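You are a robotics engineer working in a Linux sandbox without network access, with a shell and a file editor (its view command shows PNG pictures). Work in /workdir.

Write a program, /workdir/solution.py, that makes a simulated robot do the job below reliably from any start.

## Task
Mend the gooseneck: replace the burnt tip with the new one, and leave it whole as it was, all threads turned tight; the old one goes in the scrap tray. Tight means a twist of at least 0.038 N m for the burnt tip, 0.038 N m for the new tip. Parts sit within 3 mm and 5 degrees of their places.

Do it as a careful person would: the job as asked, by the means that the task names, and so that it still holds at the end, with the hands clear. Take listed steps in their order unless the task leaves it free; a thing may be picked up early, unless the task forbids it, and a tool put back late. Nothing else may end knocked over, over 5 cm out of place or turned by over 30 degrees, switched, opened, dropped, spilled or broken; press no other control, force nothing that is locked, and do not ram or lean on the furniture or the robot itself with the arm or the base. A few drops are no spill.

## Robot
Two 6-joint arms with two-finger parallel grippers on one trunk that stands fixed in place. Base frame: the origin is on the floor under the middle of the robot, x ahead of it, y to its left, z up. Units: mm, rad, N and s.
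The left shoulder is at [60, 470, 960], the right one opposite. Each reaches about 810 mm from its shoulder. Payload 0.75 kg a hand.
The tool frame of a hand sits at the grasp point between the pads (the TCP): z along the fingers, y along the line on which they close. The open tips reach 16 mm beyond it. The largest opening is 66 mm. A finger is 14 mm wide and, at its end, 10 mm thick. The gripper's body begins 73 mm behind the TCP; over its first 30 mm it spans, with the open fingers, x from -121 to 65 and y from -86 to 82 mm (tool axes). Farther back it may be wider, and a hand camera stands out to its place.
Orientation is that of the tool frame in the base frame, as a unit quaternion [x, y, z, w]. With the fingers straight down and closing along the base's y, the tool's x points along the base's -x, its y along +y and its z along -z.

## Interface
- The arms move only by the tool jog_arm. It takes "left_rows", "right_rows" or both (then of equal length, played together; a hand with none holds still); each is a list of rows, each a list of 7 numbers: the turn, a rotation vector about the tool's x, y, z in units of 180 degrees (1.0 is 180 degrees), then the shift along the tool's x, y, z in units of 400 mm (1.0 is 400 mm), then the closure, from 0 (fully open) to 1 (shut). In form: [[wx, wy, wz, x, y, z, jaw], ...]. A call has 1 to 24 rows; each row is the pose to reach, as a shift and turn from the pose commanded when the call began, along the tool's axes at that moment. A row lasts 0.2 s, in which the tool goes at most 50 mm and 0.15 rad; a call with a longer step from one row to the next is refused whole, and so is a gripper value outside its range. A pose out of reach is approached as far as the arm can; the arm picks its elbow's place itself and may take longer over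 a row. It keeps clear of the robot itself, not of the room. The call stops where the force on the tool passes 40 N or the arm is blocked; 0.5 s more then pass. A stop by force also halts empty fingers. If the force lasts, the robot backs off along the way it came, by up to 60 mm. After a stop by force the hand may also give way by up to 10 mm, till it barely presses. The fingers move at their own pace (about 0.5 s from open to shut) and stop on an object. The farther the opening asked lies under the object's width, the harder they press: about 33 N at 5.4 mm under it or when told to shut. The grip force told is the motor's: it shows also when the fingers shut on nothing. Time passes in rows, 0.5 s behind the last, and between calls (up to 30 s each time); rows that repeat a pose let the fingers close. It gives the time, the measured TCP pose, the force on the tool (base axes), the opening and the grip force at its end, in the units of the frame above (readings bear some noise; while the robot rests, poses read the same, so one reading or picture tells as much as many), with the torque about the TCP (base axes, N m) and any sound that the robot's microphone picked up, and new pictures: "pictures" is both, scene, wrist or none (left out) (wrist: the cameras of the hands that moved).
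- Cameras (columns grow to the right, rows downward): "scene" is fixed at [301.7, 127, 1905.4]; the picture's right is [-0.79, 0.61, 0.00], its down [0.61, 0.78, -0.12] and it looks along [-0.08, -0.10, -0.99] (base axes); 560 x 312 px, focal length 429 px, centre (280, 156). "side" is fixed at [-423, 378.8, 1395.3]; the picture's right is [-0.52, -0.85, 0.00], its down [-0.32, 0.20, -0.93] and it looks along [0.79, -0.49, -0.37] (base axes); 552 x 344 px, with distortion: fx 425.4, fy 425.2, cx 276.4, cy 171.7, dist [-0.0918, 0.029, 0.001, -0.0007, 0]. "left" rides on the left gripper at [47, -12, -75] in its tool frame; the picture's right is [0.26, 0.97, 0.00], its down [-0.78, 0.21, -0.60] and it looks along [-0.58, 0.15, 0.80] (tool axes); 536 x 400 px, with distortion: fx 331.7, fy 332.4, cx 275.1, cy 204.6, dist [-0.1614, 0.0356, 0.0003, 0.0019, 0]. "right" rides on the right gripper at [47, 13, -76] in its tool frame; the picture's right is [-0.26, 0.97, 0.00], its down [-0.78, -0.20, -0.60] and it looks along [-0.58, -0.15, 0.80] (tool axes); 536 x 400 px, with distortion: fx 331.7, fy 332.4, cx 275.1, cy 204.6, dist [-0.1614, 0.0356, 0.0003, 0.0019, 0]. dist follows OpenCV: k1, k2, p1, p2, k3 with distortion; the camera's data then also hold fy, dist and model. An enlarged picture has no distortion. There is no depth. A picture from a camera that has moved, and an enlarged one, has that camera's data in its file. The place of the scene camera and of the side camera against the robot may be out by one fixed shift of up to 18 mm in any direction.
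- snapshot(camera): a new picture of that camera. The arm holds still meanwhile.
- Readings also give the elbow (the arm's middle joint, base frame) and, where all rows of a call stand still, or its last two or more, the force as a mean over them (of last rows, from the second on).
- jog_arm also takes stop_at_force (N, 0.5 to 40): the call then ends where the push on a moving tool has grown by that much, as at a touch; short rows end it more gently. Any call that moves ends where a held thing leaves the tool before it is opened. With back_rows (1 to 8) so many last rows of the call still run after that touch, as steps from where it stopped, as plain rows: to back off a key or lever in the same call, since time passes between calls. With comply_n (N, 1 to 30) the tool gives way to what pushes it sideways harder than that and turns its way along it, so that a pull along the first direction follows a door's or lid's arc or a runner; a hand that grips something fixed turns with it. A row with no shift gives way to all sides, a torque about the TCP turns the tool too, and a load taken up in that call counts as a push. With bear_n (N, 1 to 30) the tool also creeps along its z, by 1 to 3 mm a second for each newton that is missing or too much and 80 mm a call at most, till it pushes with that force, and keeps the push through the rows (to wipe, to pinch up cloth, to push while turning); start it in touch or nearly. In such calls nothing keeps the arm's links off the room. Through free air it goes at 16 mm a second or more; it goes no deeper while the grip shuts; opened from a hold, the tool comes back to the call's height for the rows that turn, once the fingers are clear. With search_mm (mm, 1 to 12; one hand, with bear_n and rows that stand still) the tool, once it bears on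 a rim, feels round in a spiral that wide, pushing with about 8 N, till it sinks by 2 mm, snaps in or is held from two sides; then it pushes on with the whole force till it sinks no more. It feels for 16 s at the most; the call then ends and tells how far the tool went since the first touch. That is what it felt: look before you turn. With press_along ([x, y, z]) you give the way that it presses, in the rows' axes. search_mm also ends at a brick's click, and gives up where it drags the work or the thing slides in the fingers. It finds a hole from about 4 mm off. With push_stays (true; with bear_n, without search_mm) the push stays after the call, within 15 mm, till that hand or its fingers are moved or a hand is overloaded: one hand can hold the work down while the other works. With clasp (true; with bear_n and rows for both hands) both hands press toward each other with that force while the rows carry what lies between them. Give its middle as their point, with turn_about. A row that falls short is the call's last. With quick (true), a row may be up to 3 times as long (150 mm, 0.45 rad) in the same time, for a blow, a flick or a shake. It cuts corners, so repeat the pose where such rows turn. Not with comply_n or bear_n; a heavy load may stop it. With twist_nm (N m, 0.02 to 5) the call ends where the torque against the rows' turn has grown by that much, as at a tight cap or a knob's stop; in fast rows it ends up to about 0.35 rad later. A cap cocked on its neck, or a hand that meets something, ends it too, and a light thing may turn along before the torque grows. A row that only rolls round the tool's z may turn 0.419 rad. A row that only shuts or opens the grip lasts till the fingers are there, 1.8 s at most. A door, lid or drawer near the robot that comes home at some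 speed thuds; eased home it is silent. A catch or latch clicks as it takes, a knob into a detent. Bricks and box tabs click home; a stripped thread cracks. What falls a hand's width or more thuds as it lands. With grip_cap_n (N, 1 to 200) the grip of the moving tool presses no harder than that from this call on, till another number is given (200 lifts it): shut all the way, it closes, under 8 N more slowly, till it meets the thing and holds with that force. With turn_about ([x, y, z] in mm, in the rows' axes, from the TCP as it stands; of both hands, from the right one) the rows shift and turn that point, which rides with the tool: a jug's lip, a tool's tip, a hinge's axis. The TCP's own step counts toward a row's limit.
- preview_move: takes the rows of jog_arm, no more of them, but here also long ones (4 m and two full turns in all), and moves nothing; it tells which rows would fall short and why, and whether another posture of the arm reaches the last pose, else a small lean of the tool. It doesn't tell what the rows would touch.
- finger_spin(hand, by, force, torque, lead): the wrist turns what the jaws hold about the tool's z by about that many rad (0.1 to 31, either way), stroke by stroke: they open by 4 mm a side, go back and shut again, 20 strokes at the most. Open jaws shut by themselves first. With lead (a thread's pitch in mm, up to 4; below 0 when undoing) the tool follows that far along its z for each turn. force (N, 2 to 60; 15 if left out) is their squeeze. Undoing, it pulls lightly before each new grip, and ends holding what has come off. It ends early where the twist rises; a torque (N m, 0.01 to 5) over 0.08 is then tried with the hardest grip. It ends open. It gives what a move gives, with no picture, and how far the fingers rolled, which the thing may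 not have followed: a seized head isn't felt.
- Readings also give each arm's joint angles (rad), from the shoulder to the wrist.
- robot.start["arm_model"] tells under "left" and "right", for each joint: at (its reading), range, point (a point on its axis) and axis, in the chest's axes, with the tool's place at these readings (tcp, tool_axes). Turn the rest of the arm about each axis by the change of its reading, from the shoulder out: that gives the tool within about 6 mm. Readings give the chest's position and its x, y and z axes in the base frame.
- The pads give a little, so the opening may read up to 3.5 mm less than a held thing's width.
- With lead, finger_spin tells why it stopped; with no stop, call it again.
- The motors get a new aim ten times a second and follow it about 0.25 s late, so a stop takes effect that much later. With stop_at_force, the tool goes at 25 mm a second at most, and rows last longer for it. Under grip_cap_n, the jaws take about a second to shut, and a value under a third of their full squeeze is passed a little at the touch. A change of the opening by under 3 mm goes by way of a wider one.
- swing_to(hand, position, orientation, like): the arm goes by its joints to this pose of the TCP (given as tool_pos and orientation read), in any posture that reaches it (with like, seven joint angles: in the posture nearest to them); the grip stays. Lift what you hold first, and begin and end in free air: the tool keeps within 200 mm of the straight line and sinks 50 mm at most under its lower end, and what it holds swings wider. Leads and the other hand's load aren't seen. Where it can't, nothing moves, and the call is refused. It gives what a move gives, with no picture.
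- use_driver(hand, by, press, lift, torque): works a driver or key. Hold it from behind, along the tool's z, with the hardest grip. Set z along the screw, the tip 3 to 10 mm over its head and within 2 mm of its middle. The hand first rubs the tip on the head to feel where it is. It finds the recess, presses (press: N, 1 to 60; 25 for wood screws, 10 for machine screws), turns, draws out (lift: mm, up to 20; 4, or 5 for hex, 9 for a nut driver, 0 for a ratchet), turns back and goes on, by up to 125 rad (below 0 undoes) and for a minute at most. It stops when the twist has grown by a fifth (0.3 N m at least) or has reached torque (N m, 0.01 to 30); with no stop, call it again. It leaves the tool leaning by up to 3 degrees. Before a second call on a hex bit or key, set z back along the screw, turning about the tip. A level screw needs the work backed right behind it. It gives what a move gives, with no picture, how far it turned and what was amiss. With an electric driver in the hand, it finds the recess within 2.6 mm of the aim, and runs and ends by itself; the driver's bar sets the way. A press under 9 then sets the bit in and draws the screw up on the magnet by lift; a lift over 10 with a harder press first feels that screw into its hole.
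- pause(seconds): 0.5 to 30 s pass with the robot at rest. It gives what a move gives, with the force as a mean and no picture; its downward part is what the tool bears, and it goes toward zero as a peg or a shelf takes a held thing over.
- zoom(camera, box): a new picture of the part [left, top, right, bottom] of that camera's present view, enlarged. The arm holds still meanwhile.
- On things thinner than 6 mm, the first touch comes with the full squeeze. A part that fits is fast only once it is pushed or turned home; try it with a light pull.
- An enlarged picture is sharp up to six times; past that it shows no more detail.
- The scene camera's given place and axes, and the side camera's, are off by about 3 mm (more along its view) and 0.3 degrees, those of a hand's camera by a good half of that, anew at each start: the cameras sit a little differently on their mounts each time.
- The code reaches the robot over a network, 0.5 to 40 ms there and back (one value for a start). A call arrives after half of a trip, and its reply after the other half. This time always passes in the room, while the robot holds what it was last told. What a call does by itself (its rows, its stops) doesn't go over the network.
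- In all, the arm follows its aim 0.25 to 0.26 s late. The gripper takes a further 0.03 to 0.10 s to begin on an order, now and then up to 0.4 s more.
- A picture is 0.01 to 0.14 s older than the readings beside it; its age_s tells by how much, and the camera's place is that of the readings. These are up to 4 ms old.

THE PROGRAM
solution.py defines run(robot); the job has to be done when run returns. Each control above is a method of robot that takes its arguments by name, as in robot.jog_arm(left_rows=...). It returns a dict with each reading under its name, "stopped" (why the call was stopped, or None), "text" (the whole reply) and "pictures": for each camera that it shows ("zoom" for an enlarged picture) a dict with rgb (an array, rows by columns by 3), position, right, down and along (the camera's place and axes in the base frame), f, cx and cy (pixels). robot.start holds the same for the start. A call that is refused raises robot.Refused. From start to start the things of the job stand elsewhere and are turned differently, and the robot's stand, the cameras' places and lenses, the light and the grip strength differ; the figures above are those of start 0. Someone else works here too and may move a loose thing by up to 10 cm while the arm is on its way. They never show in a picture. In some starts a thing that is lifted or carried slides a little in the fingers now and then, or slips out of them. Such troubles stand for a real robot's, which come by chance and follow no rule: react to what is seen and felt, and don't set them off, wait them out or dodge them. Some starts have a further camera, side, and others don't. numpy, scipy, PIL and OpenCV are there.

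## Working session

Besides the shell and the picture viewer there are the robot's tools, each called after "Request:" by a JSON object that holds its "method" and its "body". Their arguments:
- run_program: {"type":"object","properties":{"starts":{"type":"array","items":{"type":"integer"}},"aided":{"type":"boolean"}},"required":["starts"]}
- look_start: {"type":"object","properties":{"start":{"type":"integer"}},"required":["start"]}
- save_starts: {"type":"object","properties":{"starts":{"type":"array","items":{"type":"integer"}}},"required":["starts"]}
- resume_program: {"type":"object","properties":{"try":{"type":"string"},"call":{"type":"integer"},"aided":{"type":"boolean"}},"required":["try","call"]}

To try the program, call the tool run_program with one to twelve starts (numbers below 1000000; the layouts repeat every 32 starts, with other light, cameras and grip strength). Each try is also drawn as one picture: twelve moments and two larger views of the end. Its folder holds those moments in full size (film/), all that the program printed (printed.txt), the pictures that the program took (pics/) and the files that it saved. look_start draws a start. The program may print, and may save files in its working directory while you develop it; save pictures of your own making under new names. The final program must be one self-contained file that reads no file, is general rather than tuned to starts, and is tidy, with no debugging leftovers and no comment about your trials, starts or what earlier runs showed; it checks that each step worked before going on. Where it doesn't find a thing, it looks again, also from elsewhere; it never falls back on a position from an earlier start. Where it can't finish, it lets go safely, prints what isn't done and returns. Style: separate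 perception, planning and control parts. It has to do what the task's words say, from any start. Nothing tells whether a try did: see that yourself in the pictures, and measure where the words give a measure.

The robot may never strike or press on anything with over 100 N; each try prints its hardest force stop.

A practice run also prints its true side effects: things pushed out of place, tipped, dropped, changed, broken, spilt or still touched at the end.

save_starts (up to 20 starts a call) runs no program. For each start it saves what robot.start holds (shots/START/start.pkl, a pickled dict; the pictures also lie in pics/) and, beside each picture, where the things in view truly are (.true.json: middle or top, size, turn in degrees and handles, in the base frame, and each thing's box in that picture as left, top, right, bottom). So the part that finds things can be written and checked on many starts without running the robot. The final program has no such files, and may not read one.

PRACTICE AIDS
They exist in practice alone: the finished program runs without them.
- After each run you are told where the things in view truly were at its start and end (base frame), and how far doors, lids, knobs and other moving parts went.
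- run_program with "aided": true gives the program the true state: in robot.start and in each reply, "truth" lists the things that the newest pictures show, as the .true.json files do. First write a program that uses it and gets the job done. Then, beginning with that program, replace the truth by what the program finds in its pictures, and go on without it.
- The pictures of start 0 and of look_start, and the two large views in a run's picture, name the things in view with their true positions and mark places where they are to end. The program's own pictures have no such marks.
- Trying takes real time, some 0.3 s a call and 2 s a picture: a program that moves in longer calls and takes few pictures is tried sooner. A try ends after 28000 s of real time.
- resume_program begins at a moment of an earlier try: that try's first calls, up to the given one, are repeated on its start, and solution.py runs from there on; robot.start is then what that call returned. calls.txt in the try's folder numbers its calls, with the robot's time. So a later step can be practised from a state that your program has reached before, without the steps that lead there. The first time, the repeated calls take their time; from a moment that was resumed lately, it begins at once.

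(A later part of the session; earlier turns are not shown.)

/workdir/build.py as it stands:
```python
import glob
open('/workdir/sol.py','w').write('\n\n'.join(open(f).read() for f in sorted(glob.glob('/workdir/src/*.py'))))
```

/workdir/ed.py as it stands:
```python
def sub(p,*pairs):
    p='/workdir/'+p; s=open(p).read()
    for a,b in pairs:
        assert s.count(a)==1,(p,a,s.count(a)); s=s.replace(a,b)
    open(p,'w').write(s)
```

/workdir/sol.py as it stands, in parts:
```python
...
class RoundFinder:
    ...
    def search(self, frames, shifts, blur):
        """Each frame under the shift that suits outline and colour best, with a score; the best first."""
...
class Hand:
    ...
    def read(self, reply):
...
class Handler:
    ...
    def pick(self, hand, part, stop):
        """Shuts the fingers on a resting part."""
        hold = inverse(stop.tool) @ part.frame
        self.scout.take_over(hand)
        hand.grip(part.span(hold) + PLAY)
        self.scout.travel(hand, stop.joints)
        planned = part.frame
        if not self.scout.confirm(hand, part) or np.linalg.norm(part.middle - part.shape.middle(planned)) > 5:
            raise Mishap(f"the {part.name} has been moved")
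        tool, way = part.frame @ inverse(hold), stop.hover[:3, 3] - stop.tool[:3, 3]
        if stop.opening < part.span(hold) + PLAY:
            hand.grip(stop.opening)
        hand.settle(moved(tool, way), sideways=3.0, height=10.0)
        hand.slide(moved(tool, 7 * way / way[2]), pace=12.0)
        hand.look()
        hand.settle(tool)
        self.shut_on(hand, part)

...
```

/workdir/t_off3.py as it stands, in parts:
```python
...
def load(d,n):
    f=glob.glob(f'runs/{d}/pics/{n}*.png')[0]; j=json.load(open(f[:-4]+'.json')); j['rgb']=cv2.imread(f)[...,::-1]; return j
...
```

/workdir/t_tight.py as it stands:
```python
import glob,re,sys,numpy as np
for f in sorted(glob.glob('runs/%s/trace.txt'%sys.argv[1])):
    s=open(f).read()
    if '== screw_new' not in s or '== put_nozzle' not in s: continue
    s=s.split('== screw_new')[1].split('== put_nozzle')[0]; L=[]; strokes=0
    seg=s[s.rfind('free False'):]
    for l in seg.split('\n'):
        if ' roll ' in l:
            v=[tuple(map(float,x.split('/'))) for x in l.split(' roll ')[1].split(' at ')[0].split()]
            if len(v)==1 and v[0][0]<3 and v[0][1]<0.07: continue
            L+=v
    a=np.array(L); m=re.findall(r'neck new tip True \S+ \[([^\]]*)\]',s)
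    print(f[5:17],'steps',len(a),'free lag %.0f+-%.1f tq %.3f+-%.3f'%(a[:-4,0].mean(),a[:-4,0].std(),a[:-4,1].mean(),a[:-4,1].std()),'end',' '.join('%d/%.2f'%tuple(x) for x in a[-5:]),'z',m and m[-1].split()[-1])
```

```bash
cd /workdir; for s in 431 445; do echo == $s; sed -n '/== take_nozzle_off/,/== unscrew/p;/== put_nozzle_on/,$p' runs/055_start$s/trace.txt | cut -c1-170; done; cat src/l_plan.py src/l_z_errand.py
```

```text
== 431
 28  60.8 == take_nozzle_off real 239
 28  60.8 pick right nozzle [ 0.   0.  92.3] ax[ 0.   0.  57.3] lean -0 cost 0.7 [ 0.9  0.4  1.   0.   1.7 -0.1]
 32  90.2 look r True (0, 0) [ 1.  -1.8  2.1] z204
 33  90.2 confirm True 0.93/0.92 [ 0.  -0.1  0. ]
 36  94.1 look r True (0, 0) [-0.7  1.  -0.4] z133
 38  97.1 settle 2 [-0.2  0.6 -0.5] F [-0.1 -0.7 -1. ]
 39  98.0 shut nozzle 23.6 hold [-0.1 -0.  34.9] [  0.    0.  -57.3]
 40 100.7 !! pop None
 43 101.7 hold q 0.96/0.94 [-0.3 -0.2 35.3] [  0.4   0.2 -57.3] foot [  0.2   0.2 118.2]
 47 113.5 look r True (0, 0) [-0.3  0.6 -1.1] z109
 48 113.5 hold q 0.94/0.94 [-0.3 -0.2 35.6] [  0.2   0.1 -57.3] foot [ 124.8 -124.8   73.8]
 51 119.7 look r True (0, 0) [-0.5  0.5  0.5] z41
 52 119.7 hold q 0.96/0.94 [-0.4 -0.2 36.1] [ -0.    0.1 -57.3] foot [ 123.2 -125.6    4.6]
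 54 123.8 settle 2 [ 0.4 -0.3 -0.8] F [ 2.7  1.3 -0.2]
 56 126.3 release [ 124.5 -126.1    0.1] ax[-0.   0.2 57.3] F [ 2.1  0.4 -0.1]
 57 129.0 == unscrew_burnt_tip real 354
225 369.4 == put_nozzle_on real 680
225 369.4 pick right nozzle [ 124.5 -126.1   -0.1] ax[-0.   0.  57.3] lean -0 cost 0.0 [ 0.5  0.5  1.3 -0.   1.4  0. ]
230 377.9 confirm True 0.95/0.92 [0.1 0.3 0. ]
233 381.8 look r True (0, 0) [0.3 0.8 0.4] z42
234 383.5 settle 1 [ 0.5  0.5 -0.2] F [3.  1.4 0.6]
235 384.4 shut nozzle 22.5 hold [ 1.1  0.  35.8] [ -0.   -0.  -57.3]
240 393.0 look r True (0, 0) [ 0.9 -0.9  1.2] z202
241 393.0 hold q 0.96/0.87 [ 0.9 -0.4 35.7] [ -0.1   0.5 -57.3] foot [  1.    0.1 166.1]
242 397.0 settle 1 [-0.3  0.4 -2.7] F [ 1.1  2.1 -0.7]
247 401.1 hold q 0.95/0.90 [ 0.9 -0.4 35.6] [ -0.1   0.5 -57.3] foot [  0.4  -0.4 132.5]
250 406.3 settle 3 [0.2 0.1 0.1] F [-0.1  1.5  0.2]
254 409.5 hold q 0.97/0.93 [ 0.9 -0.4 35.7] [ -0.1   0.5 -57.3] foot [  0.7   0.4 112.6]
257 414.8 settle 3 [ 0.5 -0.4  0.3] F [-1.8 -0.8 -1.4]
260 418.6 !! snap None
261 419.9 push [ 0.3 -0.  -0.3] [-1.   0.  -0.5] True
262 420.8 release [ 0.5  0.2 92. ] ax[-0.3 -0.3 57.3] F [ 0.3 -0.5 -0.6]
267 427.8 look r True (0, 0) [-0.5  0.4 -0.8] z231
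271 434.5 look r True (0, 0) [1.  0.3 1.5] z229
272 434.5 neck nozzle True 0.91/0.97 [-0.  -0.1 92.5] ax[-0.9  0.5 57.3]
272 434.5 == clear_hands real 799
275 445.7 PRINT The gooseneck is mended.
275 445.7 real 806 cpu 107
== 445
 25  55.7 == take_nozzle_off real 255
 25  55.7 pick left nozzle [ 0.   0.  92.3] ax[ 0.   0.  57.3] lean 10 cost 1.5 [-1.   0.6  0.7 -0.   1.7  0. ]
 30 102.7 look l True (0, 0) [ 0.1  1.4 -3. ] z196
 31 102.7 confirm True 0.94/0.71 [ 0.3 -0.1  0. ]
 34 107.0 look l True (0, 0) [-0.5 -0.7 -0.4] z133
 40 115.5 settle 6 [ 0.9 -0.6  1.4] F [ 2.2 -2.1  0.7]
 41 116.4 shut nozzle 23.2 hold [ 6.6 -0.  36.7] [-10.2   0.  -56.4]
 42 119.1 !! pop None
 48 124.2 look l True (0, 0) [ 0.2 -0.6  2.2] z152
 49 124.2 hold q 0.97/0.70 [ 6.8 -0.  37.4] [-10.1  -0.1 -56.4] foot [ -0.2  -0.2 114.3]
 54 154.9 look l True (0, 0) [-1.3  0.6 -0.7] z110
 55 154.9 hold q 0.89/0.61 [ 6.9 -0.  38. ] [-10.2  -0.1 -56.4] foot [ 73.7 178.3  71.5]
 59 161.8 look l True (0, 0) [ 0.6 -1.4 -0.5] z44
 60 161.8 hold q 0.89/0.48 [ 6.9 -0.1 38. ] [-10.2  -0.1 -56.4] foot [ 74.  173.6   5.4]
 61 164.4 settle 1 [-0.3  0.9  0. ] F [-3.3  1.5 -2.1]
 63 166.9 release [ 75.  175.3  -0. ] ax[ 0.1 -0.2 57.3] F [-2.2  1.3  0.2]
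 64 169.6 == unscrew_burnt_tip real 428
308 522.9 == put_nozzle_on real 896
308 522.9 pick left nozzle [ 75.  175.3   0. ] ax[ 0.  -0.  57.3] lean 10 cost 0.5 [-0.7  0.3  1.6 -0.   1.1  0.1]
312 540.0 look l True (0, 0) [-2.8 -0.7 -1.2] z110
313 540.0 confirm True 0.96/0.87 [-0.2  0.   0. ]
321 550.7 settle 5 [-0.2  0.4  1. ] F [-3.2  2.8 -0.2]
322 551.6 shut nozzle 23.5 hold [ 5.5 -0.  36.6] [-10.1   0.  -56.4]
326 559.7 look l True (0, 0) [2.  0.4 2. ] z206
327 559.7 hold q 0.91/0.73 [ 4.9 -0.1 36.9] [-10.2   0.  -56.4] foot [  1.2  -1.  168.7]
330 566.3 settle 3 [ 1.3 -0.4 -3.7] F [-0.2  0.5 -1.4]
333 569.5 look l True (0, 0) [ 0.3 -0.2  1. ] z164
334 569.5 hold q 0.92/0.70 [ 4.9 -0.  36.9] [-10.1  -0.  -56.4] foot [  1.4  -0.6 127.1]
337 574.9 settle 3 [ 0.1 -0.3 -0.6] F [ 0.4 -3.   0.9]
341 578.1 hold q 0.93/0.65 [ 4.9 -0.  37. ] [-10.1  -0.1 -56.4] foot [  0.3  -0.3 105.5]
343 582.5 settle 2 [-0.7 -0.  -1.1] F [-3.3  3.4 -3.7]
345 585.1 !! snap None
347 587.6 push [ 0.6 -0.3 -0.4] [ 2.7 -5.3  4. ] True
348 588.5 release [ 1.1 -0.8 91.9] ax[-0.8  0.8 57.3] F [ 2.7 -3.8  0.9]
353 595.0 look l True (0, 0) [ 0.3  0.5 -0.6] z232
357 600.9 look l True (0, 0) [-0.5  0.8 -1.1] z208
358 600.9 neck nozzle True 0.94/0.77 [ 0.3 -0.3 92. ] ax[-0.1  0.2 57.3]
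358 600.9 == clear_hands real 996
362 613.8 PRINT The gooseneck is mended.
362 613.8 real 1003 cpu 164
# ======================================================================================================
# Planning: views, grasps, places and routes
# ======================================================================================================

PAD, FINGER_END = 6.0, 16.0            # middle of the pads and end of the fingers along the tool's z
FULL_OPENING = 66.0
PLAY = 16.0                            # how much wider than a part the fingers open
ROLL = 2.85                            # the wrist's roll to either side
STRIDE = np.array([0.065, 0.065, 0.08, 0.1, 0.1, 0.12])        # of the joints in one row
SPIN_ANGLES = np.radians(np.arange(-180, 180, 15))
SPINS = np.array([pose(R) for R in about(2, SPIN_ANGLES)])
ACROSS = about(1, np.pi + np.radians(np.arange(-140, 141, 5)))      # turns of the tool against a part
END_TO_END = about(0, np.radians([-90, 90]))


@dataclass(eq=False)
class Style:
    """A way to take a part."""
    turns: np.ndarray
    along: float = 0.0                 # shift along the part, as a share of its length
    aside: float = 0.0                 # shift along the tool's x
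    back: float = 0.0                  # how far the tool stays back along its z
    play: float = PLAY
    slant: float = 0.15                # most slope of the line on which the fingers close

    @property
    def cost(self):
        return abs(self.along) + (abs(self.aside) + self.back) / 20 + (PLAY - self.play) / 30


PLAIN_GRASP = [Style(ACROSS)]
CRAMPED_GRASPS = ([Style(ACROSS, along, back=back, play=play)
                   for along in (0.0, -0.23, 0.17) for back in (0.0, 6.5) for play in (PLAY, 6.0)]
                  + [Style(END_TO_END, aside=aside, play=8.0) for aside in (0.0, -3.5, 3.5)])
AWKWARD_GRASPS = [Style(ACROSS[::2], along, back=6.5, play=6.0, slant=0.55) for along in (0.0, -0.2, -0.35, 0.15, 0.25)]


@lru_cache
def hand_points(opening):
    """Points on a hand's surface in the tool frame, and the gap that each must keep."""
    points = []
    for back in (0, 4, 9, 15, 22, 30, 39, 49, 61, 74, 88):
        x = np.linspace(min(-7.0, -1.3 - 0.41 * back), 7.5 + 0.2 * back, 3 + back // 25)
        y = opening / 2 + np.linspace(0, max(10.0, 1.4 + 0.484 * back), 2 + back // 25)
        points += [grid(x, side * y, FINGER_END - back) for side in (-1, 1)]
    for low, high in (((-32, -86, -110), (32, 86, -73)), ((0, -35, -110), (65, 35, -73)),
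                      ((-121, -28, -135), (0, 28, -85))):
        block = grid(*(np.linspace(a, b, int((b - a) / 13) + 2) for a, b in zip(low, high)))
        points.append(block[((block == low) | (block == high)).any(1)])
    points = np.concatenate(points)
    return points, np.interp(FINGER_END - points[:, 2], (0, 15, 60, 89), (0.3, 1.5, 4.0, 5.0))


@dataclass
class Stop:
    """A pose for the tool, and the pose in free air from which it is reached."""
    cost: float
    tool: np.ndarray
    hover: np.ndarray
    joints: np.ndarray                 # at the hover pose
    opening: float = None


def cheapest(options, build):
    """The cheapest Stop built from (least cost, ...) options, or None."""
    best = None
    for cost, *option in sorted(options, key=lambda option: option[0]):
        if best and cost >= best.cost:
            break
        stop = build(*option)
        if stop and (not best or cost + stop.cost < best.cost):
            best = replace(stop, cost=cost + stop.cost)
    return best


class Planner:
    """Plans for one hand among the present obstacles."""

    def __init__(self, hand, room, *ignored):
        self.hand, self.room, self.obstacles = hand, room, room.obstacles(*ignored)

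    def clearance(self, q, opening, load=None):
        """The least gap to spare round arm and hand, and round the points of a load in the tool frame."""
        elbow, wrist, tool = self.hand.links(q)
        points, gaps = hand_points(round(opening))
        if load is not None:
            points, gaps = np.r_[points, load], np.r_[gaps, np.zeros(len(load))]
        arm = np.r_[np.linspace(elbow, wrist, 16), np.linspace(wrist, apply(tool, [0, 0, -125]), 5)]
        points, gaps = np.r_[apply(tool, points), arm], np.r_[gaps, np.full(len(arm), 46.0)]
        low = points[:, 2] - gaps < self.room.table.z + 190
        return (self.obstacles.distance(points[low]) - gaps[low]).min(initial=30.0)

    def stop(self, tool, way, opening, load=None):
        """A Stop if the tool can go straight between this pose and one that is shifted by way."""
        hand, gaps, q = self.hand, [], np.zeros(6)
        for share in (0, 0.12, 0.4, 0.7, 1):
            q = hand.joints_for(moved(tool, share * way), q[5])
            gaps.append(self.clearance(q, opening, load if share > 0.2 else None) if hand.kin.comfortable(q) else -1)
            if gaps[-1] < 3 * share:
                return None
        strain = max(0.7 - hand.kin.bend(q), 0) + 0.03 * abs(q[5]) + 0.1 * abs(q[3])
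        return Stop(strain + 0.12 * max(5 - min(gaps[1:]), 0), tool, moved(tool, way), q, opening)

    def place(self, part, hold, frames, keep_turn=False):
        """The best Stop that brings the held part to one of the (cost, frame) options, turned about its axis."""
        options = []
        for cost, frame in frames:
            tools = frame @ SPINS @ inverse(hold)
            lean = np.arccos(np.clip(-tools[:, 2, 2], -1, 1))
            costs = cost + 0.5 * lean + keep_turn * abs(SPIN_ANGLES)
            options += list(zip(costs[lean < 1.1], tools[lean < 1.1]))
        return cheapest(options, lambda tool: self.stop(tool, part.lift * UP, part.span(hold) + PLAY))

    def grasp_poses(self, part, style):
        """The grasps of a style that get a part between the pads: number of turn and spin, tool pose, opening."""
        frame = part.frame if lean_of(part.frame) < 0.1 else axis_frame(part.frame[:3, 3], part.frame[:3, 2])
        floor = 0.6 + min(self.obstacles.ground(part.middle), part.shape.surface(frame)[:, 2].min())
        opening, by_ends = part.span(style.turns[0].T) + style.play, style.turns is END_TO_END
        height = part.shape.length / 2 if by_ends else part.grip_height + style.along * part.shape.length
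        point, ends = apply(frame, height * UP), grid([-7, 7.5], [-opening / 2, opening / 2], FINGER_END)
        if opening > FULL_OPENING:
            return
        for tilt, turned in enumerate(style.turns):
            for spin, R in enumerate(frame[:3, :3] @ SPINS[:, :3, :3] @ turned):
                if R[2, 2] < -0.5 and abs(R[2, 1]) < style.slant:
                    tool = pose(R, point - R @ [style.aside, 0, PAD + style.back])
                    tool = moved(tool, max(floor - apply(tool, ends)[:, 2].min(), 0) * UP)
                    x, y, _ = apply(inverse(tool), point)
                    if abs(y) < 1 and (abs(x) < 4.5 or not by_ends):
                        yield tilt, spin, tool, opening

    def grasp(self, part, use, keep_turn=False, styles=PLAIN_GRASP):
        """The best Stop for a grasp from which use(hold) finds a way on."""
        options, onward, surface = [], {}, part.shape.surface(part.frame, step=8.0)
        for style in styles:
            for tilt, spin, tool, opening in self.grasp_poses(part, style):
                kind, lean = (style, tilt, spin * keep_turn), np.pi - lean_of(tool)
                options.append((style.cost + lean, kind, tool, part.lift * UP, opening))
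                if lean > 0.5:
                    slant = part.lift * (0.7 * UP - unit(tool[:3, 2] * [1, 1, 0]))
                    options.append((style.cost + lean + 0.3, kind, tool, slant, opening))

        def build(kind, tool, way, opening):
            hold = inverse(tool) @ part.frame
            stop = onward.get(kind, True) and self.stop(tool, way, opening, apply(inverse(tool), surface))
            if not stop or self.clearance(self.hand.joints_for(tool), part.span(hold)) < 0:
                return None
            if kind not in onward:
                onward[kind] = use(hold)
            if not onward[kind]:
                return None
            unseen = self.unseen(stop.hover @ self.hand.mount, part.axis_points())
            return replace(stop, cost=stop.cost + onward[kind].cost + unseen)

        return cheapest(options, build)

    def unseen(self, camera, points):
        """The share of the points that are hidden from a camera pose or lie at the edge of its view."""
        at_edge = unit(points - camera[:3, 3]) @ camera[:3, 2] < np.cos(0.5)
        return self.obstacles.blocks(camera[:3, 3], points) + at_edge.mean()

    def upright(self, position, most_lean):
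        """A tool pose pointing down, leaning outward no more than the reach needs; None beyond most_lean degrees."""
        outward = about(2, np.arctan2(*(position - self.hand.shoulder)[1::-1]))
        tools = (pose(outward @ about(1, np.pi - np.radians(lean)), position) for lean in np.arange(0, most_lean, 0.5))
        return next((T for T in tools if self.hand.kin.bend(self.hand.joints_for(T)) > 0.33), None)

    def on_axis(self, height, most_lean, rolled=0.0):
        """A Stop with the tool at a height on the gooseneck's axis and the wrist rolled by an angle."""
        position, roll = self.room.on_axis(height)[:3, 3], pose(about(2, rolled + self.hand.errors[5]))
        above, hover = self.upright(position + 12 * UP, most_lean), self.upright(position + 42 * UP, 20)
        if above is None or hover is None:
            raise Trouble("the gooseneck is out of reach")
        return Stop(0.0, moved(above, -12 * UP) @ roll, hover @ roll, self.hand.joints_for(hover @ roll, rolled))

    def way_up(self):
        """A tool pose straight above the present one that is clear of everything, as far as the arm reaches."""
        hand = self.hand
        load = hand.held and hand.held.shape.surface(hand.hold, step=8.0)
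        for rise in range(0, 110, 10):
            tool = moved(hand.tool, rise * UP)
            q = hand.joints_for(tool, hand.q[5])
            if self.clearance(q, hand.opening, load) > 15 or hand.kin.bend(q) < 0.15:
                break
        return tool

    def view(self, points, others, screens):
        """Joint angles for a clear look at the points, from another side than the given eyes."""
        hand, target, options = self.hand, points.mean(0), []
        for azimuth, lean, distance in grid(np.radians(range(0, 360, 20)), [-0.15, 0.1, 0.35], [210, 270, 340, 420]):
            R = about(2, azimuth) @ about(1, np.pi - lean)
            along = R @ hand.mount[:3, 2]
            alike = max((along @ unit(target - eye) for eye in others), default=0.0)
            tool = pose(R, target - distance * along - R @ hand.mount[:3, 3])
            options.append((distance / 400 + abs(lean) * 0.3 + 4 * max(alike - 0.65, 0), tool))

        def build(tool):
            q = hand.joints_for(tool)
            near_body = tool[0, 3] < hand.shoulder[0] + 125
            if near_body or not hand.kin.comfortable(q) or self.clearance(q, FULL_OPENING) < 25:
                return None
            hidden = screens.blocks((tool @ hand.mount)[:3, 3], points)
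            return Stop(3 * hidden + 0.1 * abs(q - hand.q).max(), tool, tool, q)

        best = cheapest(options, build)
        return best and best.joints

    def route(self, goal, load):
        """Joint angles along a way to the goal that lifts the hand as far as the obstacles ask."""
        hand = self.hand

        def raised(q):
            ways = [q]
            for rise in (50, 110, 170):
                higher = hand.joints_for(moved(hand.pose_at(q), rise * UP), q[5])
                ways.append(higher if hand.kin.comfortable(higher) else ways[-1] - [0, 0.12, 0, 0, 0, 0])
            return ways

        opening = hand.opening
        wanted = min(15.0, self.clearance(hand.q, opening, load) - 2, self.clearance(goal, opening, load) - 2)
        outs, ins, tried = raised(hand.q), raised(goal), []
        for out, into in sorted(np.ndindex(4, 4), key=sum):
            corners = outs[:out + 1] + ins[into::-1]
            path = np.concatenate([np.linspace(a, b, int((abs(b - a) / STRIDE).max()) + 2)[1:]
                                   for a, b in zip(corners, corners[1:])])
            between = np.concatenate([np.linspace(a, b, 4)[1:] for a, b in zip([hand.q, *path], path)])
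            tried.append((min(self.clearance(q, opening, load) for q in between), path))
            if tried[-1][0] >= wanted:
                break
        gap, path = max(tried, key=lambda option: option[0])
        if gap < min(wanted, 0):
            raise Trouble("there is no clear way for the arm")
        return list(path)
def anywhere(hand, hold):
    """The use that any hold serves."""
    return Stop(0.0, hand.tool, hand.tool, hand.q)


class Errand:
    """Plans how a part gets into the worker's fingers for a use, by way of the table where one grasp does not do.

    A use is a function of a hand and a hold that gives the Stop where the held part is wanted, or None.
    """

    def __init__(self, room, worker, helper, part, use, keep_turn=False, clear_of=()):
        self.room, self.worker, self.helper = room, worker, helper
        self.part, self.use, self.keep_turn, self.clear_of = part, use, keep_turn, clear_of
        self.known_places = {}

    def with_part(self, part):
        """This errand, or for another part one that gets it out of this one's way."""
        if part is self.part:
            return self
        return Errand(self.room, self.worker, self.helper, part, anywhere, clear_of=[self.part.middle])

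    def spots(self, *hands):
        """Bare places within the hands' reach, with costs; the best first."""
        return [(cost, spot) for cost, spot in self.room.free_spots(self.part, [hand.shoulder for hand in hands])
                if all(np.linalg.norm(spot - point) > 150 for point in self.clear_of)]

    def grasp(self, hand, frame, use, **options):
        planner = Planner(hand, self.room, self.part)
        return planner.grasp(replace(self.part, frame=frame), partial(use, hand), **options)

    def stand(self, hand, hold):
        """The use that stands the part where the worker can take it for its own use."""
        def places():
            for cost, spot in self.spots(hand, self.worker)[:24]:
                frame = pose(self.room.gooseneck[:3, :3], spot)
                yield cost, frame, self.grasp(self.worker, frame, self.use)
        return self.put_down(hand, hold, "standing", places())

    def lay(self, hand, hold):
        """The use that lays the part with its nose toward the worker's shoulder, so that it can be stood up."""
        def places():
            shape = self.part.shape
            for (cost, spot), swerve in product(self.spots(hand, self.worker)[:12], (0.0, -0.6, 0.6)):
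                axis = level(np.arctan2(*(self.worker.shoulder - spot)[1::-1]) + swerve)
                frame = axis_frame(spot + (shape.width / 2 + 0.5) * UP - shape.length / 2 * axis, axis)
                yield cost, frame, self.grasp(self.worker, frame, self.stand)
        return self.put_down(hand, hold, "lying", places())

    def leave(self, hand, hold):
        """The use that lets the part go just over a bare place, turned as it is now."""
        frame = hand.tool @ hold
        under = np.r_[self.part.shape.middle(frame)[:2], self.part.shape.surface(frame)[:, 2].min()]
        frames = [(cost + gap / 4, moved(frame, spot - under + gap * UP))
                  for cost, spot in self.spots(hand)[:12] for gap in (0, 6, 14)]
        return Planner(hand, self.room, self.part).place(self.part, hold, frames, keep_turn=True)

    def put_down(self, hand, hold, posture, places):
        """The best Stop at one of the first few (cost, frame, onward Stop) places that have a way on."""
        key = hand, posture, self.room.tray.tobytes(), self.part.frame.tobytes()
        if key not in self.known_places:
            self.known_places[key] = list(islice((place for place in places if place[2]), 6))
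        frames = [(cost + 0.5 * onward.cost + gap / 2, moved(frame, gap * UP))
                  for cost, frame, onward in self.known_places[key] for gap in (0, 3)]
        return Planner(hand, self.room, self.part).place(self.part, hold, frames)

    def way_down(self, hand):
        """The best use that the grasp allows for getting the held part on the table."""
        return next((use for use in (self.stand, self.lay) if use(hand, hand.hold)), self.leave)

    def best_grasp(self):
        """The hand and the grasp that serve the use, or else bring the part a step nearer to it; or None."""
        frame, hands = self.part.frame, (self.worker, self.helper)
        stop = self.grasp(self.worker, frame, self.use, keep_turn=self.keep_turn)
        if stop:
            return self.worker, stop
        for use, styles in ((self.stand, PLAIN_GRASP), (self.lay, PLAIN_GRASP), (self.lay, CRAMPED_GRASPS),
                            (anywhere, CRAMPED_GRASPS + AWKWARD_GRASPS)):
            options = [(hand, self.grasp(hand, frame, use, styles=styles)) for hand in hands]
            options = [(hand, stop) for hand, stop in options if stop]
            if options:
                return min(options, key=lambda option: option[1].cost + 0.5 * (option[0] is self.helper))
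        return None

    def is_blocked_by(self, other):
        if other is self.part or not other.resting or self.room.on_neck(other) or self.room.in_tray(other):
            return False
        room = replace(self.room, parts=[part for part in self.room.parts if part is not other])
        return Errand(room, self.worker, self.helper, self.part, self.use, self.keep_turn).best_grasp() is not None

    def next_grasp(self):
        """The part to take next, which is this one unless another blocks it, with the hand and the grasp."""
        for part in chain([self.part], filter(self.is_blocked_by, self.room.parts)):
            choice = self.with_part(part).best_grasp()
            if choice:
                return part, *choice
        raise Trouble(f"the {self.part.name} lies where it cannot be grasped")
```

```bash
cd /workdir; cat > t_spin.py <<'E'
import sys,pickle,numpy as np,re
from scipy.spatial.transform import Rotation
for d in sys.argv[1:]:
    log=pickle.load(open(f'runs/{d}/log.pkl','rb')); L=open(f'runs/{d}/trace.txt').read().split('\n'); side=None; out=[]
    for l in L:
        w=l.split()
        if len(w)>4 and w[2]=='pick': side=w[3]; part=w[4]
        if len(w)>3 and side and part=='nozzle' and (w[2]=='release' or w[2:4]==['shut','nozzle']):
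            k=int(w[0]); R=Rotation.from_quat(log[k][2][side+'_orientation']).as_matrix()
            tr=[t for n,kw,rep in log[max(k-12,0):k+1] for t in rep.get('truth') or [] if 'nozzle' in t['name']]
            out.append('%s@%d yaw %.1f (true %s)'%(w[2],k,np.degrees(np.arctan2(R[1,1],R[0,1])),tr and [v for kk,v in tr[-1].items() if 'turn' in kk or 'yaw' in kk]))
            if w[2]=='release': part=None
    print(d,*out,sep='\n   ')
E
python3 t_spin.py 055_start431 055_start445 055_start441
```

```text
055_start431
   shut@39 yaw 149.5 (true [-90.0])
   release@56 yaw 120.1 (true [-106.0])
   shut@235 yaw 120.1 (true [-106.0])
   release@262 yaw 149.4 (true [-76.0])
055_start445
   shut@41 yaw 29.2 (true [-90.0])
   release@63 yaw 43.2 (true [-71.0])
   shut@322 yaw 43.2 (true [-71.0])
   release@348 yaw 28.9 (true [-79.0])
055_start441
   shut@39 yaw 154.0 (true [-90.0])
   release@56 yaw 139.4 (true [-105.0])
   shut@286 yaw 139.9 (true [-105.0])
   release@309 yaw 154.7 (true [-90.0])
```

```bash
cd /workdir; python3 t_tight.py '055*'; python3 t_tight.py '051*'; grep -h '!!' runs/05[015]*/trace.txt | awk '{$1="";$2="";print}' | sort | uniq -c; sed -n 1,62p src/k_kin.py
```

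```text
055_start424 steps 29 free lag 5+-2.3 tq 0.011+-0.026 end 7/0.03 10/0.02 10/0.01 19/0.15 19/0.12 z 118.
055_start426 steps 30 free lag 8+-3.1 tq 0.003+-0.026 end 14/0.01 10/-0.02 21/0.11 17/0.08 17/0.08 z 118.
055_start431 steps 29 free lag 8+-2.6 tq 0.015+-0.027 end 11/0.01 10/0.03 8/-0.01 24/0.17 24/0.14 z 118.1
055_start432 steps 32 free lag 9+-3.2 tq 0.010+-0.025 end 17/0.08 14/0.04 13/0.06 18/0.13 28/0.22 z 117.9
055_start438 steps 33 free lag 9+-2.8 tq 0.013+-0.030 end 17/0.06 11/0.05 18/0.05 24/0.12 26/0.17 z 117.9
055_start441 steps 29 free lag 8+-2.5 tq 0.010+-0.019 end 5/0.02 6/0.00 11/0.03 28/0.12 24/0.09 z 118.1
055_start445 steps 33 free lag 7+-3.2 tq 0.019+-0.031 end 12/0.02 13/0.06 15/0.07 20/0.16 23/0.12 z 118.2
051_start400 steps 30 free lag 8+-2.6 tq 0.008+-0.018 end 10/-0.02 11/0.06 23/0.10 14/0.09 15/0.08 z 117.8
051_start401 steps 29 free lag 9+-2.5 tq 0.015+-0.020 end 9/0.00 10/-0.01 13/0.07 21/0.13 26/0.11 z 118.1
051_start402 steps 30 free lag 8+-2.6 tq 0.015+-0.022 end 14/0.01 13/0.07 17/0.09 16/0.04 13/0.09 z 118.1
051_start403 steps 30 free lag 10+-2.2 tq 0.005+-0.018 end 12/0.01 13/0.04 23/0.09 19/0.08 18/0.08 z 118.1
051_start404 steps 29 free lag 9+-2.2 tq 0.010+-0.018 end 5/0.02 10/0.01 8/0.03 26/0.15 24/0.15 z 118.1
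051_start405 steps 28 free lag 7+-2.5 tq 0.015+-0.022 end 4/0.08 11/-0.02 10/0.00 11/0.08 21/0.10 z 118.2
051_start407 steps 31 free lag 10+-2.8 tq 0.014+-0.017 end 11/0.04 21/0.07 17/0.02 20/0.08 22/0.14 z 118.
051_start408 steps 31 free lag 7+-3.4 tq 0.010+-0.027 end 8/0.04 13/0.01 23/0.10 23/0.11 15/0.09 z 118.
051_start409 steps 33 free lag 9+-3.4 tq 0.014+-0.029 end 17/0.06 6/0.01 13/0.08 23/0.13 26/0.13 z 118.3
051_start410 steps 31 free lag 8+-2.2 tq 0.009+-0.027 end 10/0.04 19/0.07 16/0.07 15/0.07 18/0.10 z 117.9
051_start411 steps 32 free lag 8+-3.4 tq 0.014+-0.025 end 21/0.08 17/0.03 18/0.06 22/0.08 28/0.20 z 117.7
      1   !! None stopped in row 10 (right hand): the held thing left the tool; the commanded pose is now the measured one
     27   !! pop None
     23   !! snap None
      9   !! thud None
      1   !! thud, thud None
# ======================================================================================================
# Planning: the arms' kinematics
# ======================================================================================================

class Kinematics:
    """Closed-form kinematics of one arm: waist, shoulder, elbow and a roll-pitch-roll wrist."""

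    JOINTS = [0, 1, 3, 4, 5, 6]

    def __init__(self, start, side):
        model = start["arm_model"][side]
        mirror = np.sign(model["axis"][0][2])
        self.signs = np.array([mirror, 1, 1, mirror, 1, mirror])
        points, at = np.array(model["point"]), self.angles(model["at"])
        upper, fore = points[3] - points[1], points[5] - points[3]
        self.shoulder = np.array(start["chest position"]) + points[1] @ np.array(start["chest axes"])
        self.upper, self.fore = np.linalg.norm(upper), np.linalg.norm(fore)
        self.hand = np.linalg.norm(np.array(model["tcp"]) - points[5])
        self.straight = np.arctan2(upper @ level(at[0]), upper[2]) - at[1]
        self.limits = np.sort(np.array(model["range"])[self.JOINTS] * self.signs[:, None])

    def angles(self, reading):
        """The six angles of a joint reading, counted the same way round on both arms."""
        return np.array(reading)[self.JOINTS] * self.signs

    def links(self, q):
        """Elbow, wrist and tool pose at the joint angles q."""
        waist = about(2, q[0])
        fore = waist @ about(1, q[1] + q[2])
        elbow = self.shoulder + self.upper * (waist @ about(1, q[1] + self.straight))[:, 2]
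        wrist = elbow + self.fore * fore[:, 2]
        tool = fore @ about(2, q[3]) @ about(1, q[4]) @ about(2, q[5])
        return elbow, wrist, pose(tool, wrist + self.hand * tool[:, 2])

    def forward(self, q):
        return self.links(q)[2]

    def jacobian(self, q):
        here = self.forward(q)
        steps = [self.forward(q + step) for step in 1e-5 * np.eye(6)]
        return np.array([np.r_[T[:3, 3] - here[:3, 3], turn_of(T[:3, :3] @ here[:3, :3].T)] for T in steps]).T / 1e-5

    def inverse(self, T, roll_near=0.0):
        """Joint angles with the elbow up; the arm is straight where the pose is too far."""
        x, y, z = T[:3, 3] - self.hand * T[:3, 2] - self.shoulder
        out = np.hypot(x, y)
        cosine = (out ** 2 + z ** 2 - self.upper ** 2 - self.fore ** 2) / (2 * self.upper * self.fore)
        bend = np.arccos(np.clip(cosine, -1, 1))
        slope = np.arctan2(out, z) - np.arctan2(self.fore * np.sin(bend), self.upper + self.fore * np.cos(bend))
        waist = np.arctan2(y, x)
        R = (about(2, waist) @ about(1, slope + bend)).T @ T[:3, :3]
        roll = roll_near + (np.arctan2(R[2, 1], -R[2, 0]) - roll_near + np.pi) % (2 * np.pi) - np.pi
        return np.array([waist, slope - self.straight, bend + self.straight,
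                         np.arctan2(R[1, 2], R[0, 2]), np.arccos(np.clip(R[2, 2], -1, 1)), roll])

    def bend(self, q):
        return q[2] - self.straight

    def comfortable(self, q):
        """Clear of the joints' ends, of the straight elbow and of the straight wrist."""
        inside = (q > self.limits[:, 0] + 0.08).all() and (q < self.limits[:, 1] - 0.08).all()
        return inside and self.bend(q) > 0.3 and q[4] > 0.3 and abs(q[3]) < 1.6
```

```bash
cd /workdir; cat > t_tight2.py <<'E'
import sys,glob,pickle,numpy as np,re
from scipy.spatial.transform import Rotation
for f in sorted(glob.glob('runs/%s/trace.txt'%sys.argv[1])):
    s=open(f).read()
    if '== screw_new' not in s or '== put_nozzle' not in s: continue
    L=s.split('== screw_new')[1].split('== put_nozzle')[0].split('\n')
    k=[int(l.split()[0]) for l in L if ' release ' in l][-1]
    log=pickle.load(open(f.replace('trace.txt','log.pkl'),'rb'))
    side=[x for x in log[k][1] if x.endswith('_rows')][0][:-5]
    out=[]
    for n,kw,rep in log[k-9:k]:
        R=Rotation.from_quat(rep[side+'_orientation']).as_matrix()
        tr=[t for t in rep.get('truth') or [] if t['name']=='new tip']
        out.append('%.2f'%(np.array(rep[side+'_wrist_torque'])@R[:,2]))
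    print(f[5:17],' '.join(out))
E
python3 t_tight2.py '05[015]*'
```

```text
Traceback (most recent call last):
  File "/workdir/t_tight2.py", line 12, in <module>
    R=Rotation.from_quat(rep[side+'_orientation']).as_matrix()
                         ~~~^^^^^^^^^^^^^^^^^^^^^
KeyError: 'right_orientation'
```

```bash
cd /workdir; sed -i "s/    for n,kw,rep in log\[k-9:k\]:/    for n,kw,rep in log[k-9:k]:\n        if side+'_orientation' not in rep: out.append('--'); continue/" t_tight2.py; python3 t_tight2.py '05[015]*'
```

```text
050_start343 0.02 0.02 -- 0.02 -0.02 0.02 -0.05 -0.14 -0.11
050_start347 0.00 -- 0.02 -0.03 -0.01 -0.02 -0.14 -0.12 -0.10
050_start358 0.02 -0.02 -0.04 -0.02 -0.04 -0.09 -0.05 -0.06 -0.10
050_start361 -- -0.00 -0.00 -0.05 -0.08 -0.13 -0.01 -0.05 -0.12
050_start377 0.00 0.01 -0.01 -0.02 -0.04 -0.08 -0.03 -0.08 -0.18
050_start384 0.01 -- -0.01 0.02 -0.02 0.01 -0.01 -0.17 -0.12
051_start400 -0.02 -0.01 -0.00 -0.01 0.02 -0.06 -0.10 -0.09 -0.09
051_start401 0.03 0.03 -- 0.02 0.00 0.01 -0.07 -0.13 -0.11
051_start402 0.01 -- -0.00 -0.04 -0.01 -0.07 -0.09 -0.04 -0.09
051_start403 0.04 -- 0.01 -0.03 -0.01 -0.03 -0.09 -0.08 -0.08
051_start404 -0.04 0.01 -- 0.03 -0.03 -0.01 -0.03 -0.15 -0.15
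051_start405 -0.02 -- 0.01 -0.00 -0.02 -0.09 -0.11 -0.08 -0.07
051_start407 -- 0.00 0.01 -0.02 -0.04 -0.07 -0.02 -0.08 -0.15
051_start408 0.05 -0.01 0.02 -0.02 -0.04 -0.01 -0.10 -0.11 -0.10
051_start409 -0.13 -0.01 -0.01 0.01 -- -0.00 0.00 -0.01 -0.13
051_start410 -- -0.02 0.01 -0.02 -0.01 -0.05 -0.08 -0.07 -0.11
051_start411 -0.02 -0.05 0.02 -0.05 -0.08 -0.02 -0.06 -0.08 -0.20
055_start424 0.02 -- 0.02 -0.01 -0.03 -0.01 -0.00 -0.14 -0.12
055_start426 -0.00 -- -0.02 -0.01 -0.00 0.01 -0.12 -0.09 -0.09
055_start431 -0.02 -0.01 -- 0.02 -0.02 -0.03 0.01 -0.16 -0.13
055_start432 0.02 -0.01 -0.03 -0.04 -0.08 -0.04 -0.06 -0.13 -0.22
055_start438 -0.04 -0.12 0.00 -0.02 0.05 0.06 -- 0.03 -0.17
055_start441 -0.01 -- 0.03 -0.02 0.01 -0.03 -0.12 -0.08 -0.04
055_start445 -0.03 -0.14 -0.05 0.01 0.02 0.01 -- 0.01 -0.14
```

```bash
cd /workdir; python3 - <<'E'
from ed import sub
sub('src/p_job.py',('f"the {part.name} has been moved"','f"the {part.name} is not seen where it was expected"'))
E
python3 build.py; diff sol.py old/sol052.py; cp sol.py solution.py; cp sol.py old/sol056.py; awk 'length>120' solution.py | wc -l; python3 - <<'E'
import ast,re,collections
s=open('/workdir/solution.py').read(); t=ast.parse(s)
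words=collections.Counter(re.findall(r'[A-Za-z_]\w*',s))
names=set()
for n in ast.walk(t):
    if isinstance(n,(ast.FunctionDef,ast.ClassDef)): names.add(n.name)
    elif isinstance(n,ast.Name) and isinstance(n.ctx,ast.Store): names.add(n.id)
    elif isinstance(n,ast.alias): names.add((n.asname or n.name))
    elif isinstance(n,ast.Attribute) and isinstance(n.ctx,ast.Store): names.add(n.attr)
    elif isinstance(n,ast.arg): names.add(n.arg)
print('used once:',[n for n in names if words[n]<2])
print([l for l in s.split('\n') if re.search(r'open\(|truth|pickle|imwrite|trial|debug|TODO|\bstart \d',l)])
print([l.strip() for l in s.split('\n') if 'print(' in l])
E
```

```text
1880c1880
<             raise Mishap(f"the {part.name} is not seen where it was expected")
---
>             raise Mishap(f"the {part.name} has been moved")
0
used once: []
[]
['print(f"Mishap in {name}: {mishap}.")', 'print(f"Giving up {name}: {trouble}.")', 'print(f"Not done: {\', \'.join(undone)}." if undone else "The gooseneck is mended.")']
```

Request:
{"method": "run_program", "body": {"starts": [448,449,450,451,452,453,454,455,456,457,458,459]}}

```text
start 448: the program ran to its end; ended at 516 s after 311 calls; force stops 0; side effects: none; picture: runs/056_start448/film.png
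truly, at the start (base frame, mm): new tip middle [254.0, 51.0, 868.0], turned -151.0 degrees; push-on nozzle middle [350.0, 0.0, 975.0], turned -90.0 degrees; scrap top [374.0, 188.0, 854.0], turned -68.0 degrees; scrap tray middle [374.0, 188.0, 862.0], turned -68.0 degrees; steel test strip middle [575.0, 300.0, 853.0], turned -95.0 degrees; wire brush middle [560.0, 50.0, 870.0], turned -85.0 degrees
truly, at the end (base frame, mm): new tip middle [350.0, 0.0, 986.0], turned -5.0 degrees; push-on nozzle middle [350.0, 0.0, 975.0], turned -80.0 degrees; burnt tip middle [371.0, 177.0, 859.0], turned 38.0 degrees; scrap top [374.0, 188.0, 854.0], turned -68.0 degrees; steel test strip middle [580.0, 460.0, 853.0], turned -87.0 degrees; scrap tray middle [374.0, 188.0, 862.0], turned -68.0 degrees; steel test strip middle [575.0, 300.0, 853.0], turned -95.0 degrees
truly, parts that move: torch trigger slides from 0 (shut) to 3 (open) mm: -0 at the start, -0 to -0 on the way, -0 at the end
The gooseneck is mended.

start 449: the program ran to its end; ended at 411 s after 265 calls; force stops 0; side effects: none; picture: runs/056_start449/film.png
truly, at the start (base frame, mm): new tip middle [415.0, -130.0, 868.0], turned -104.0 degrees; push-on nozzle middle [350.0, -200.0, 975.0], turned -90.0 degrees; burnt tip middle [350.0, -200.0, 986.0], turned -90.0 degrees; scrap top [326.0, 44.0, 854.0], turned -73.0 degrees; wire brush middle [560.0, -150.0, 870.0], turned -85.0 degrees; scrap tray middle [326.0, 44.0, 862.0], turned -73.0 degrees
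truly, at the end (base frame, mm): new tip middle [350.0, -200.0, 986.0], turned 63.0 degrees; push-on nozzle middle [350.0, -200.0, 975.0], turned -90.0 degrees; burnt tip middle [319.0, 35.0, 859.0], turned -34.0 degrees; scrap top [326.0, 44.0, 854.0], turned -73.0 degrees
truly, parts that move: torch trigger slides from 0 (shut) to 3 (open) mm: -0 at the start, -0 to -0 on the way, -0 at the end
The gooseneck is mended.

start 450: the program ran to its end; ended at 458 s after 284 calls; force stops 0; side effects: none; picture: runs/056_start450/film.png
truly, at the start (base frame, mm): new tip middle [263.0, -142.0, 868.0], turned 78.0 degrees; push-on nozzle middle [350.0, -50.0, 975.0], turned -90.0 degrees; burnt tip middle [350.0, -50.0, 986.0], turned -90.0 degrees; scrap top [427.0, 115.0, 854.0], turned -100.0 degrees; scrap tray middle [427.0, 115.0, 862.0], turned -100.0 degrees; wire brush middle [560.0, 0.0, 870.0], turned -85.0 degrees
truly, at the end (base frame, mm): new tip middle [350.0, -50.0, 986.0], turned -136.0 degrees; push-on nozzle middle [351.0, -51.0, 975.0], turned -94.0 degrees; burnt tip middle [426.0, 103.0, 859.0], turned -9.0 degrees; scrap top [427.0, 115.0, 854.0], turned -100.0 degrees; steel test strip middle [580.0, 410.0, 853.0], turned -87.0 degrees
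truly, parts that move: torch trigger slides from 0 (shut) to 3 (open) mm: -0 at the start, -0 to -0 on the way, -0 at the end
The gooseneck is mended.

start 451: the program ran to its end; ended at 441 s after 284 calls; force stops 0; side effects: none; picture: runs/056_start451/film.png
truly, at the start (base frame, mm): new tip middle [297.0, -89.0, 868.0], turned -22.0 degrees; push-on nozzle middle [400.0, -100.0, 975.0], turned -90.0 degrees; scrap top [438.0, 112.0, 854.0], turned -114.0 degrees; scrap tray middle [438.0, 112.0, 862.0], turned -114.0 degrees; wire brush middle [610.0, -50.0, 870.0], turned -85.0 degrees
truly, at the end (base frame, mm): new tip middle [400.0, -100.0, 986.0], turned 138.0 degrees; push-on nozzle middle [399.0, -101.0, 975.0], turned -90.0 degrees; burnt tip middle [434.0, 107.0, 859.0], turned -70.0 degrees; scrap top [439.0, 113.0, 854.0], turned -114.0 degrees
truly, parts that move: torch trigger slides from 0 (shut) to 3 (open) mm: -0 at the start, -0 to -0 on the way, -0 at the end
The gooseneck is mended.

start 452: the program ran to its end; ended at 451 s after 292 calls; force stops 0; side effects: none; picture: runs/056_start452/film.png
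truly, at the start (base frame, mm): new tip middle [463.0, 30.0, 868.0], turned 169.0 degrees; push-on nozzle middle [350.0, -100.0, 975.0], turned -90.0 degrees; burnt tip middle [350.0, -100.0, 986.0], turned -90.0 degrees; scrap top [393.0, 112.0, 854.0], turned -85.0 degrees; scrap tray middle [393.0, 112.0, 862.0], turned -85.0 degrees; wire brush middle [560.0, -50.0, 870.0], turned -85.0 degrees; steel test strip middle [575.0, 200.0, 853.0], turned -95.0 degrees
truly, at the end (base frame, mm): new tip middle [350.0, -100.0, 986.0], turned -30.0 degrees; push-on nozzle middle [350.0, -100.0, 975.0], turned -90.0 degrees; burnt tip middle [384.0, 106.0, 859.0], turned -64.0 degrees; scrap top [393.0, 112.0, 854.0], turned -85.0 degrees; steel test strip middle [580.0, 360.0, 853.0], turned -87.0 degrees
truly, parts that move: torch trigger slides from 0 (shut) to 3 (open) mm: -0 at the start, -0 to -0 on the way, -0 at the end
The gooseneck is mended.

start 453: the program ran to its end; ended at 442 s after 281 calls; force stops 0; side effects: none; picture: runs/056_start453/film.png
truly, at the start (base frame, mm): new tip middle [439.0, -168.0, 868.0], turned -96.0 degrees; push-on nozzle middle [350.0, -100.0, 975.0], turned -90.0 degrees; burnt tip middle [350.0, -100.0, 986.0], turned -90.0 degrees; scrap top [416.0, 105.0, 854.0], turned -99.0 degrees; scrap tray middle [416.0, 105.0, 862.0], turned -99.0 degrees; wire brush middle [560.0, -50.0, 870.0], turned -85.0 degrees; steel test strip middle [575.0, 200.0, 853.0], turned -95.0 degrees
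truly, at the end (base frame, mm): new tip middle [350.0, -100.0, 986.0], turned 74.0 degrees; push-on nozzle middle [350.0, -100.0, 975.0], turned -90.0 degrees; burnt tip middle [418.0, 99.0, 859.0], turned 15.0 degrees; scrap top [416.0, 105.0, 854.0], turned -99.0 degrees; steel test strip middle [580.0, 360.0, 853.0], turned -87.0 degrees
truly, parts that move: torch trigger slides from 0 (shut) to 3 (open) mm: -0 at the start, -0 to -0 on the way, -0 at the end
The gooseneck is mended.

start 454: the program ran to its end; ended at 484 s after 300 calls; force stops 0; side effects: none; picture: runs/056_start454/film.png
truly, at the start (base frame, mm): new tip middle [260.0, -92.0, 855.0], turned 92.0 degrees; push-on nozzle middle [350.0, -150.0, 975.0], turned -90.0 degrees; burnt tip middle [350.0, -150.0, 986.0], turned -90.0 degrees; scrap top [452.0, -187.0, 854.0], turned -140.0 degrees; scrap tray middle [452.0, -187.0, 862.0], turned -140.0 degrees; wire brush middle [560.0, -100.0, 870.0], turned -85.0 degrees; steel test strip middle [580.0, 310.0, 853.0], turned -87.0 degrees
truly, at the end (base frame, mm): new tip middle [350.0, -150.0, 986.0], turned -172.0 degrees; push-on nozzle middle [350.0, -150.0, 975.0], turned -90.0 degrees; burnt tip middle [444.0, -188.0, 859.0], turned -54.0 degrees; scrap top [452.0, -187.0, 854.0], turned -140.0 degrees; scrap tray middle [452.0, -187.0, 862.0], turned -140.0 degrees; steel test strip middle [580.0, 310.0, 853.0], turned -87.0 degrees
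truly, parts that move: torch trigger slides from 0 (shut) to 3 (open) mm: -0 at the start, -0 to -0 on the way, -0 at the end
The gooseneck is mended.

start 455: the program ran to its end; ended at 434 s after 276 calls; force stops 0; side effects: none; picture: runs/056_start455/film.png
truly, at the start (base frame, mm): new tip middle [453.0, -152.0, 868.0], turned 175.0 degrees; push-on nozzle middle [350.0, -200.0, 975.0], turned -90.0 degrees; burnt tip middle [350.0, -200.0, 986.0], turned -90.0 degrees; scrap top [419.0, -74.0, 854.0], turned -76.0 degrees; scrap tray middle [419.0, -74.0, 862.0], turned -76.0 degrees; wire brush middle [560.0, -150.0, 870.0], turned -85.0 degrees
truly, at the end (base frame, mm): new tip middle [350.0, -200.0, 986.0], turned -15.0 degrees; push-on nozzle middle [350.0, -201.0, 975.0], turned -90.0 degrees; burnt tip middle [419.0, -87.0, 859.0], turned 163.0 degrees; scrap top [419.0, -74.0, 854.0], turned -76.0 degrees
truly, parts that move: torch trigger slides from 0 (shut) to 3 (open) mm: -0 at the start, -0 to -0 on the way, -0 at the end
The gooseneck is mended.

start 456: the program ran to its end; ended at 571 s after 339 calls; force stops 0; side effects: none; picture: runs/056_start456/film.png
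truly, at the start (base frame, mm): new tip middle [347.0, -25.0, 868.0], turned -117.0 degrees; push-on nozzle middle [400.0, 50.0, 975.0], turned -90.0 degrees; scrap top [511.0, 195.0, 854.0], turned -78.0 degrees; scrap tray middle [511.0, 195.0, 862.0], turned -78.0 degrees
truly, at the end (base frame, mm): new tip middle [400.0, 50.0, 986.0], turned 74.0 degrees; push-on nozzle middle [400.0, 50.0, 975.0], turned -91.0 degrees; burnt tip middle [502.0, 196.0, 859.0], turned -115.0 degrees; scrap top [511.0, 195.0, 854.0], turned -78.0 degrees
truly, parts that move: torch trigger slides from 0 (shut) to 3 (open) mm: -0 at the start, -0 to -0 on the way, -0 at the end
Mishap in putting the nozzle on: the nozzle is not seen where it was expected.
The gooseneck is mended.

start 457: the program ran to its end; ended at 439 s after 273 calls; force stops 0; side effects: none; picture: runs/056_start457/film.png
truly, at the start (base frame, mm): new tip middle [413.0, 59.0, 868.0], turned 98.0 degrees; push-on nozzle middle [350.0, 100.0, 975.0], turned -90.0 degrees; burnt tip middle [350.0, 100.0, 986.0], turned -90.0 degrees; scrap top [449.0, 176.0, 854.0], turned -177.0 degrees; scrap tray middle [449.0, 176.0, 862.0], turned -177.0 degrees; wire brush middle [560.0, 150.0, 870.0], turned -85.0 degrees; steel test strip middle [575.0, 400.0, 853.0], turned -95.0 degrees
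truly, at the end (base frame, mm): new tip middle [350.0, 100.0, 986.0], turned -70.0 degrees; push-on nozzle middle [349.0, 100.0, 975.0], turned -90.0 degrees; burnt tip middle [444.0, 182.0, 859.0], turned -131.0 degrees; scrap top [449.0, 176.0, 854.0], turned -177.0 degrees; steel test strip middle [575.0, 400.0, 853.0], turned -95.0 degrees; steel test strip middle [580.0, 560.0, 853.0], turned -87.0 degrees; scrap tray middle [449.0, 176.0, 862.0], turned -177.0 degrees
truly, parts that move: torch trigger slides from 0 (shut) to 3 (open) mm: -0 at the start, -0 to -0 on the way, -0 at the end
The gooseneck is mended.

start 458: the program ran to its end; ended at 464 s after 307 calls; force stops 0; side effects: none; picture: runs/056_start458/film.png
truly, at the start (base frame, mm): new tip middle [370.0, -218.0, 876.0], turned 111.0 degrees; push-on nozzle middle [400.0, -250.0, 975.0], turned -90.0 degrees; scrap top [464.0, -40.0, 854.0], turned -94.0 degrees; wire brush middle [610.0, -200.0, 870.0], turned -85.0 degrees
truly, at the end (base frame, mm): new tip middle [400.0, -250.0, 986.0], turned -65.0 degrees; push-on nozzle middle [400.0, -250.0, 975.0], turned -90.0 degrees; burnt tip middle [460.0, -49.0, 859.0], turned -48.0 degrees; scrap top [464.0, -40.0, 854.0], turned -94.0 degrees
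truly, parts that move: torch trigger slides from 0 (shut) to 3 (open) mm: -0 at the start, -0 to -0 on the way, -0 at the end
The gooseneck is mended.

start 459: the program ran to its end; ended at 552 s after 330 calls; force stops 0; side effects: none; picture: runs/056_start459/film.png
truly, at the start (base frame, mm): new tip middle [402.0, -12.0, 855.0], turned -91.0 degrees; push-on nozzle middle [350.0, -100.0, 975.0], turned -90.0 degrees; burnt tip middle [350.0, -100.0, 986.0], turned -90.0 degrees; scrap top [290.0, 116.0, 854.0], turned -95.0 degrees; scrap tray middle [290.0, 116.0, 862.0], turned -95.0 degrees; wire brush middle [560.0, -50.0, 870.0], turned -85.0 degrees; steel test strip middle [575.0, 200.0, 853.0], turned -95.0 degrees
truly, at the end (base frame, mm): new tip middle [350.0, -100.0, 986.0], turned 143.0 degrees; push-on nozzle middle [350.0, -100.0, 975.0], turned -90.0 degrees; burnt tip middle [288.0, 114.0, 859.0], turned -27.0 degrees; scrap top [290.0, 116.0, 854.0], turned -95.0 degrees; steel test strip middle [580.0, 360.0, 853.0], turned -87.0 degrees
truly, parts that move: torch trigger slides from 0 (shut) to 3 (open) mm: -0 at the start, -0 to -0 on the way, -0 at the end
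The gooseneck is mended.
```

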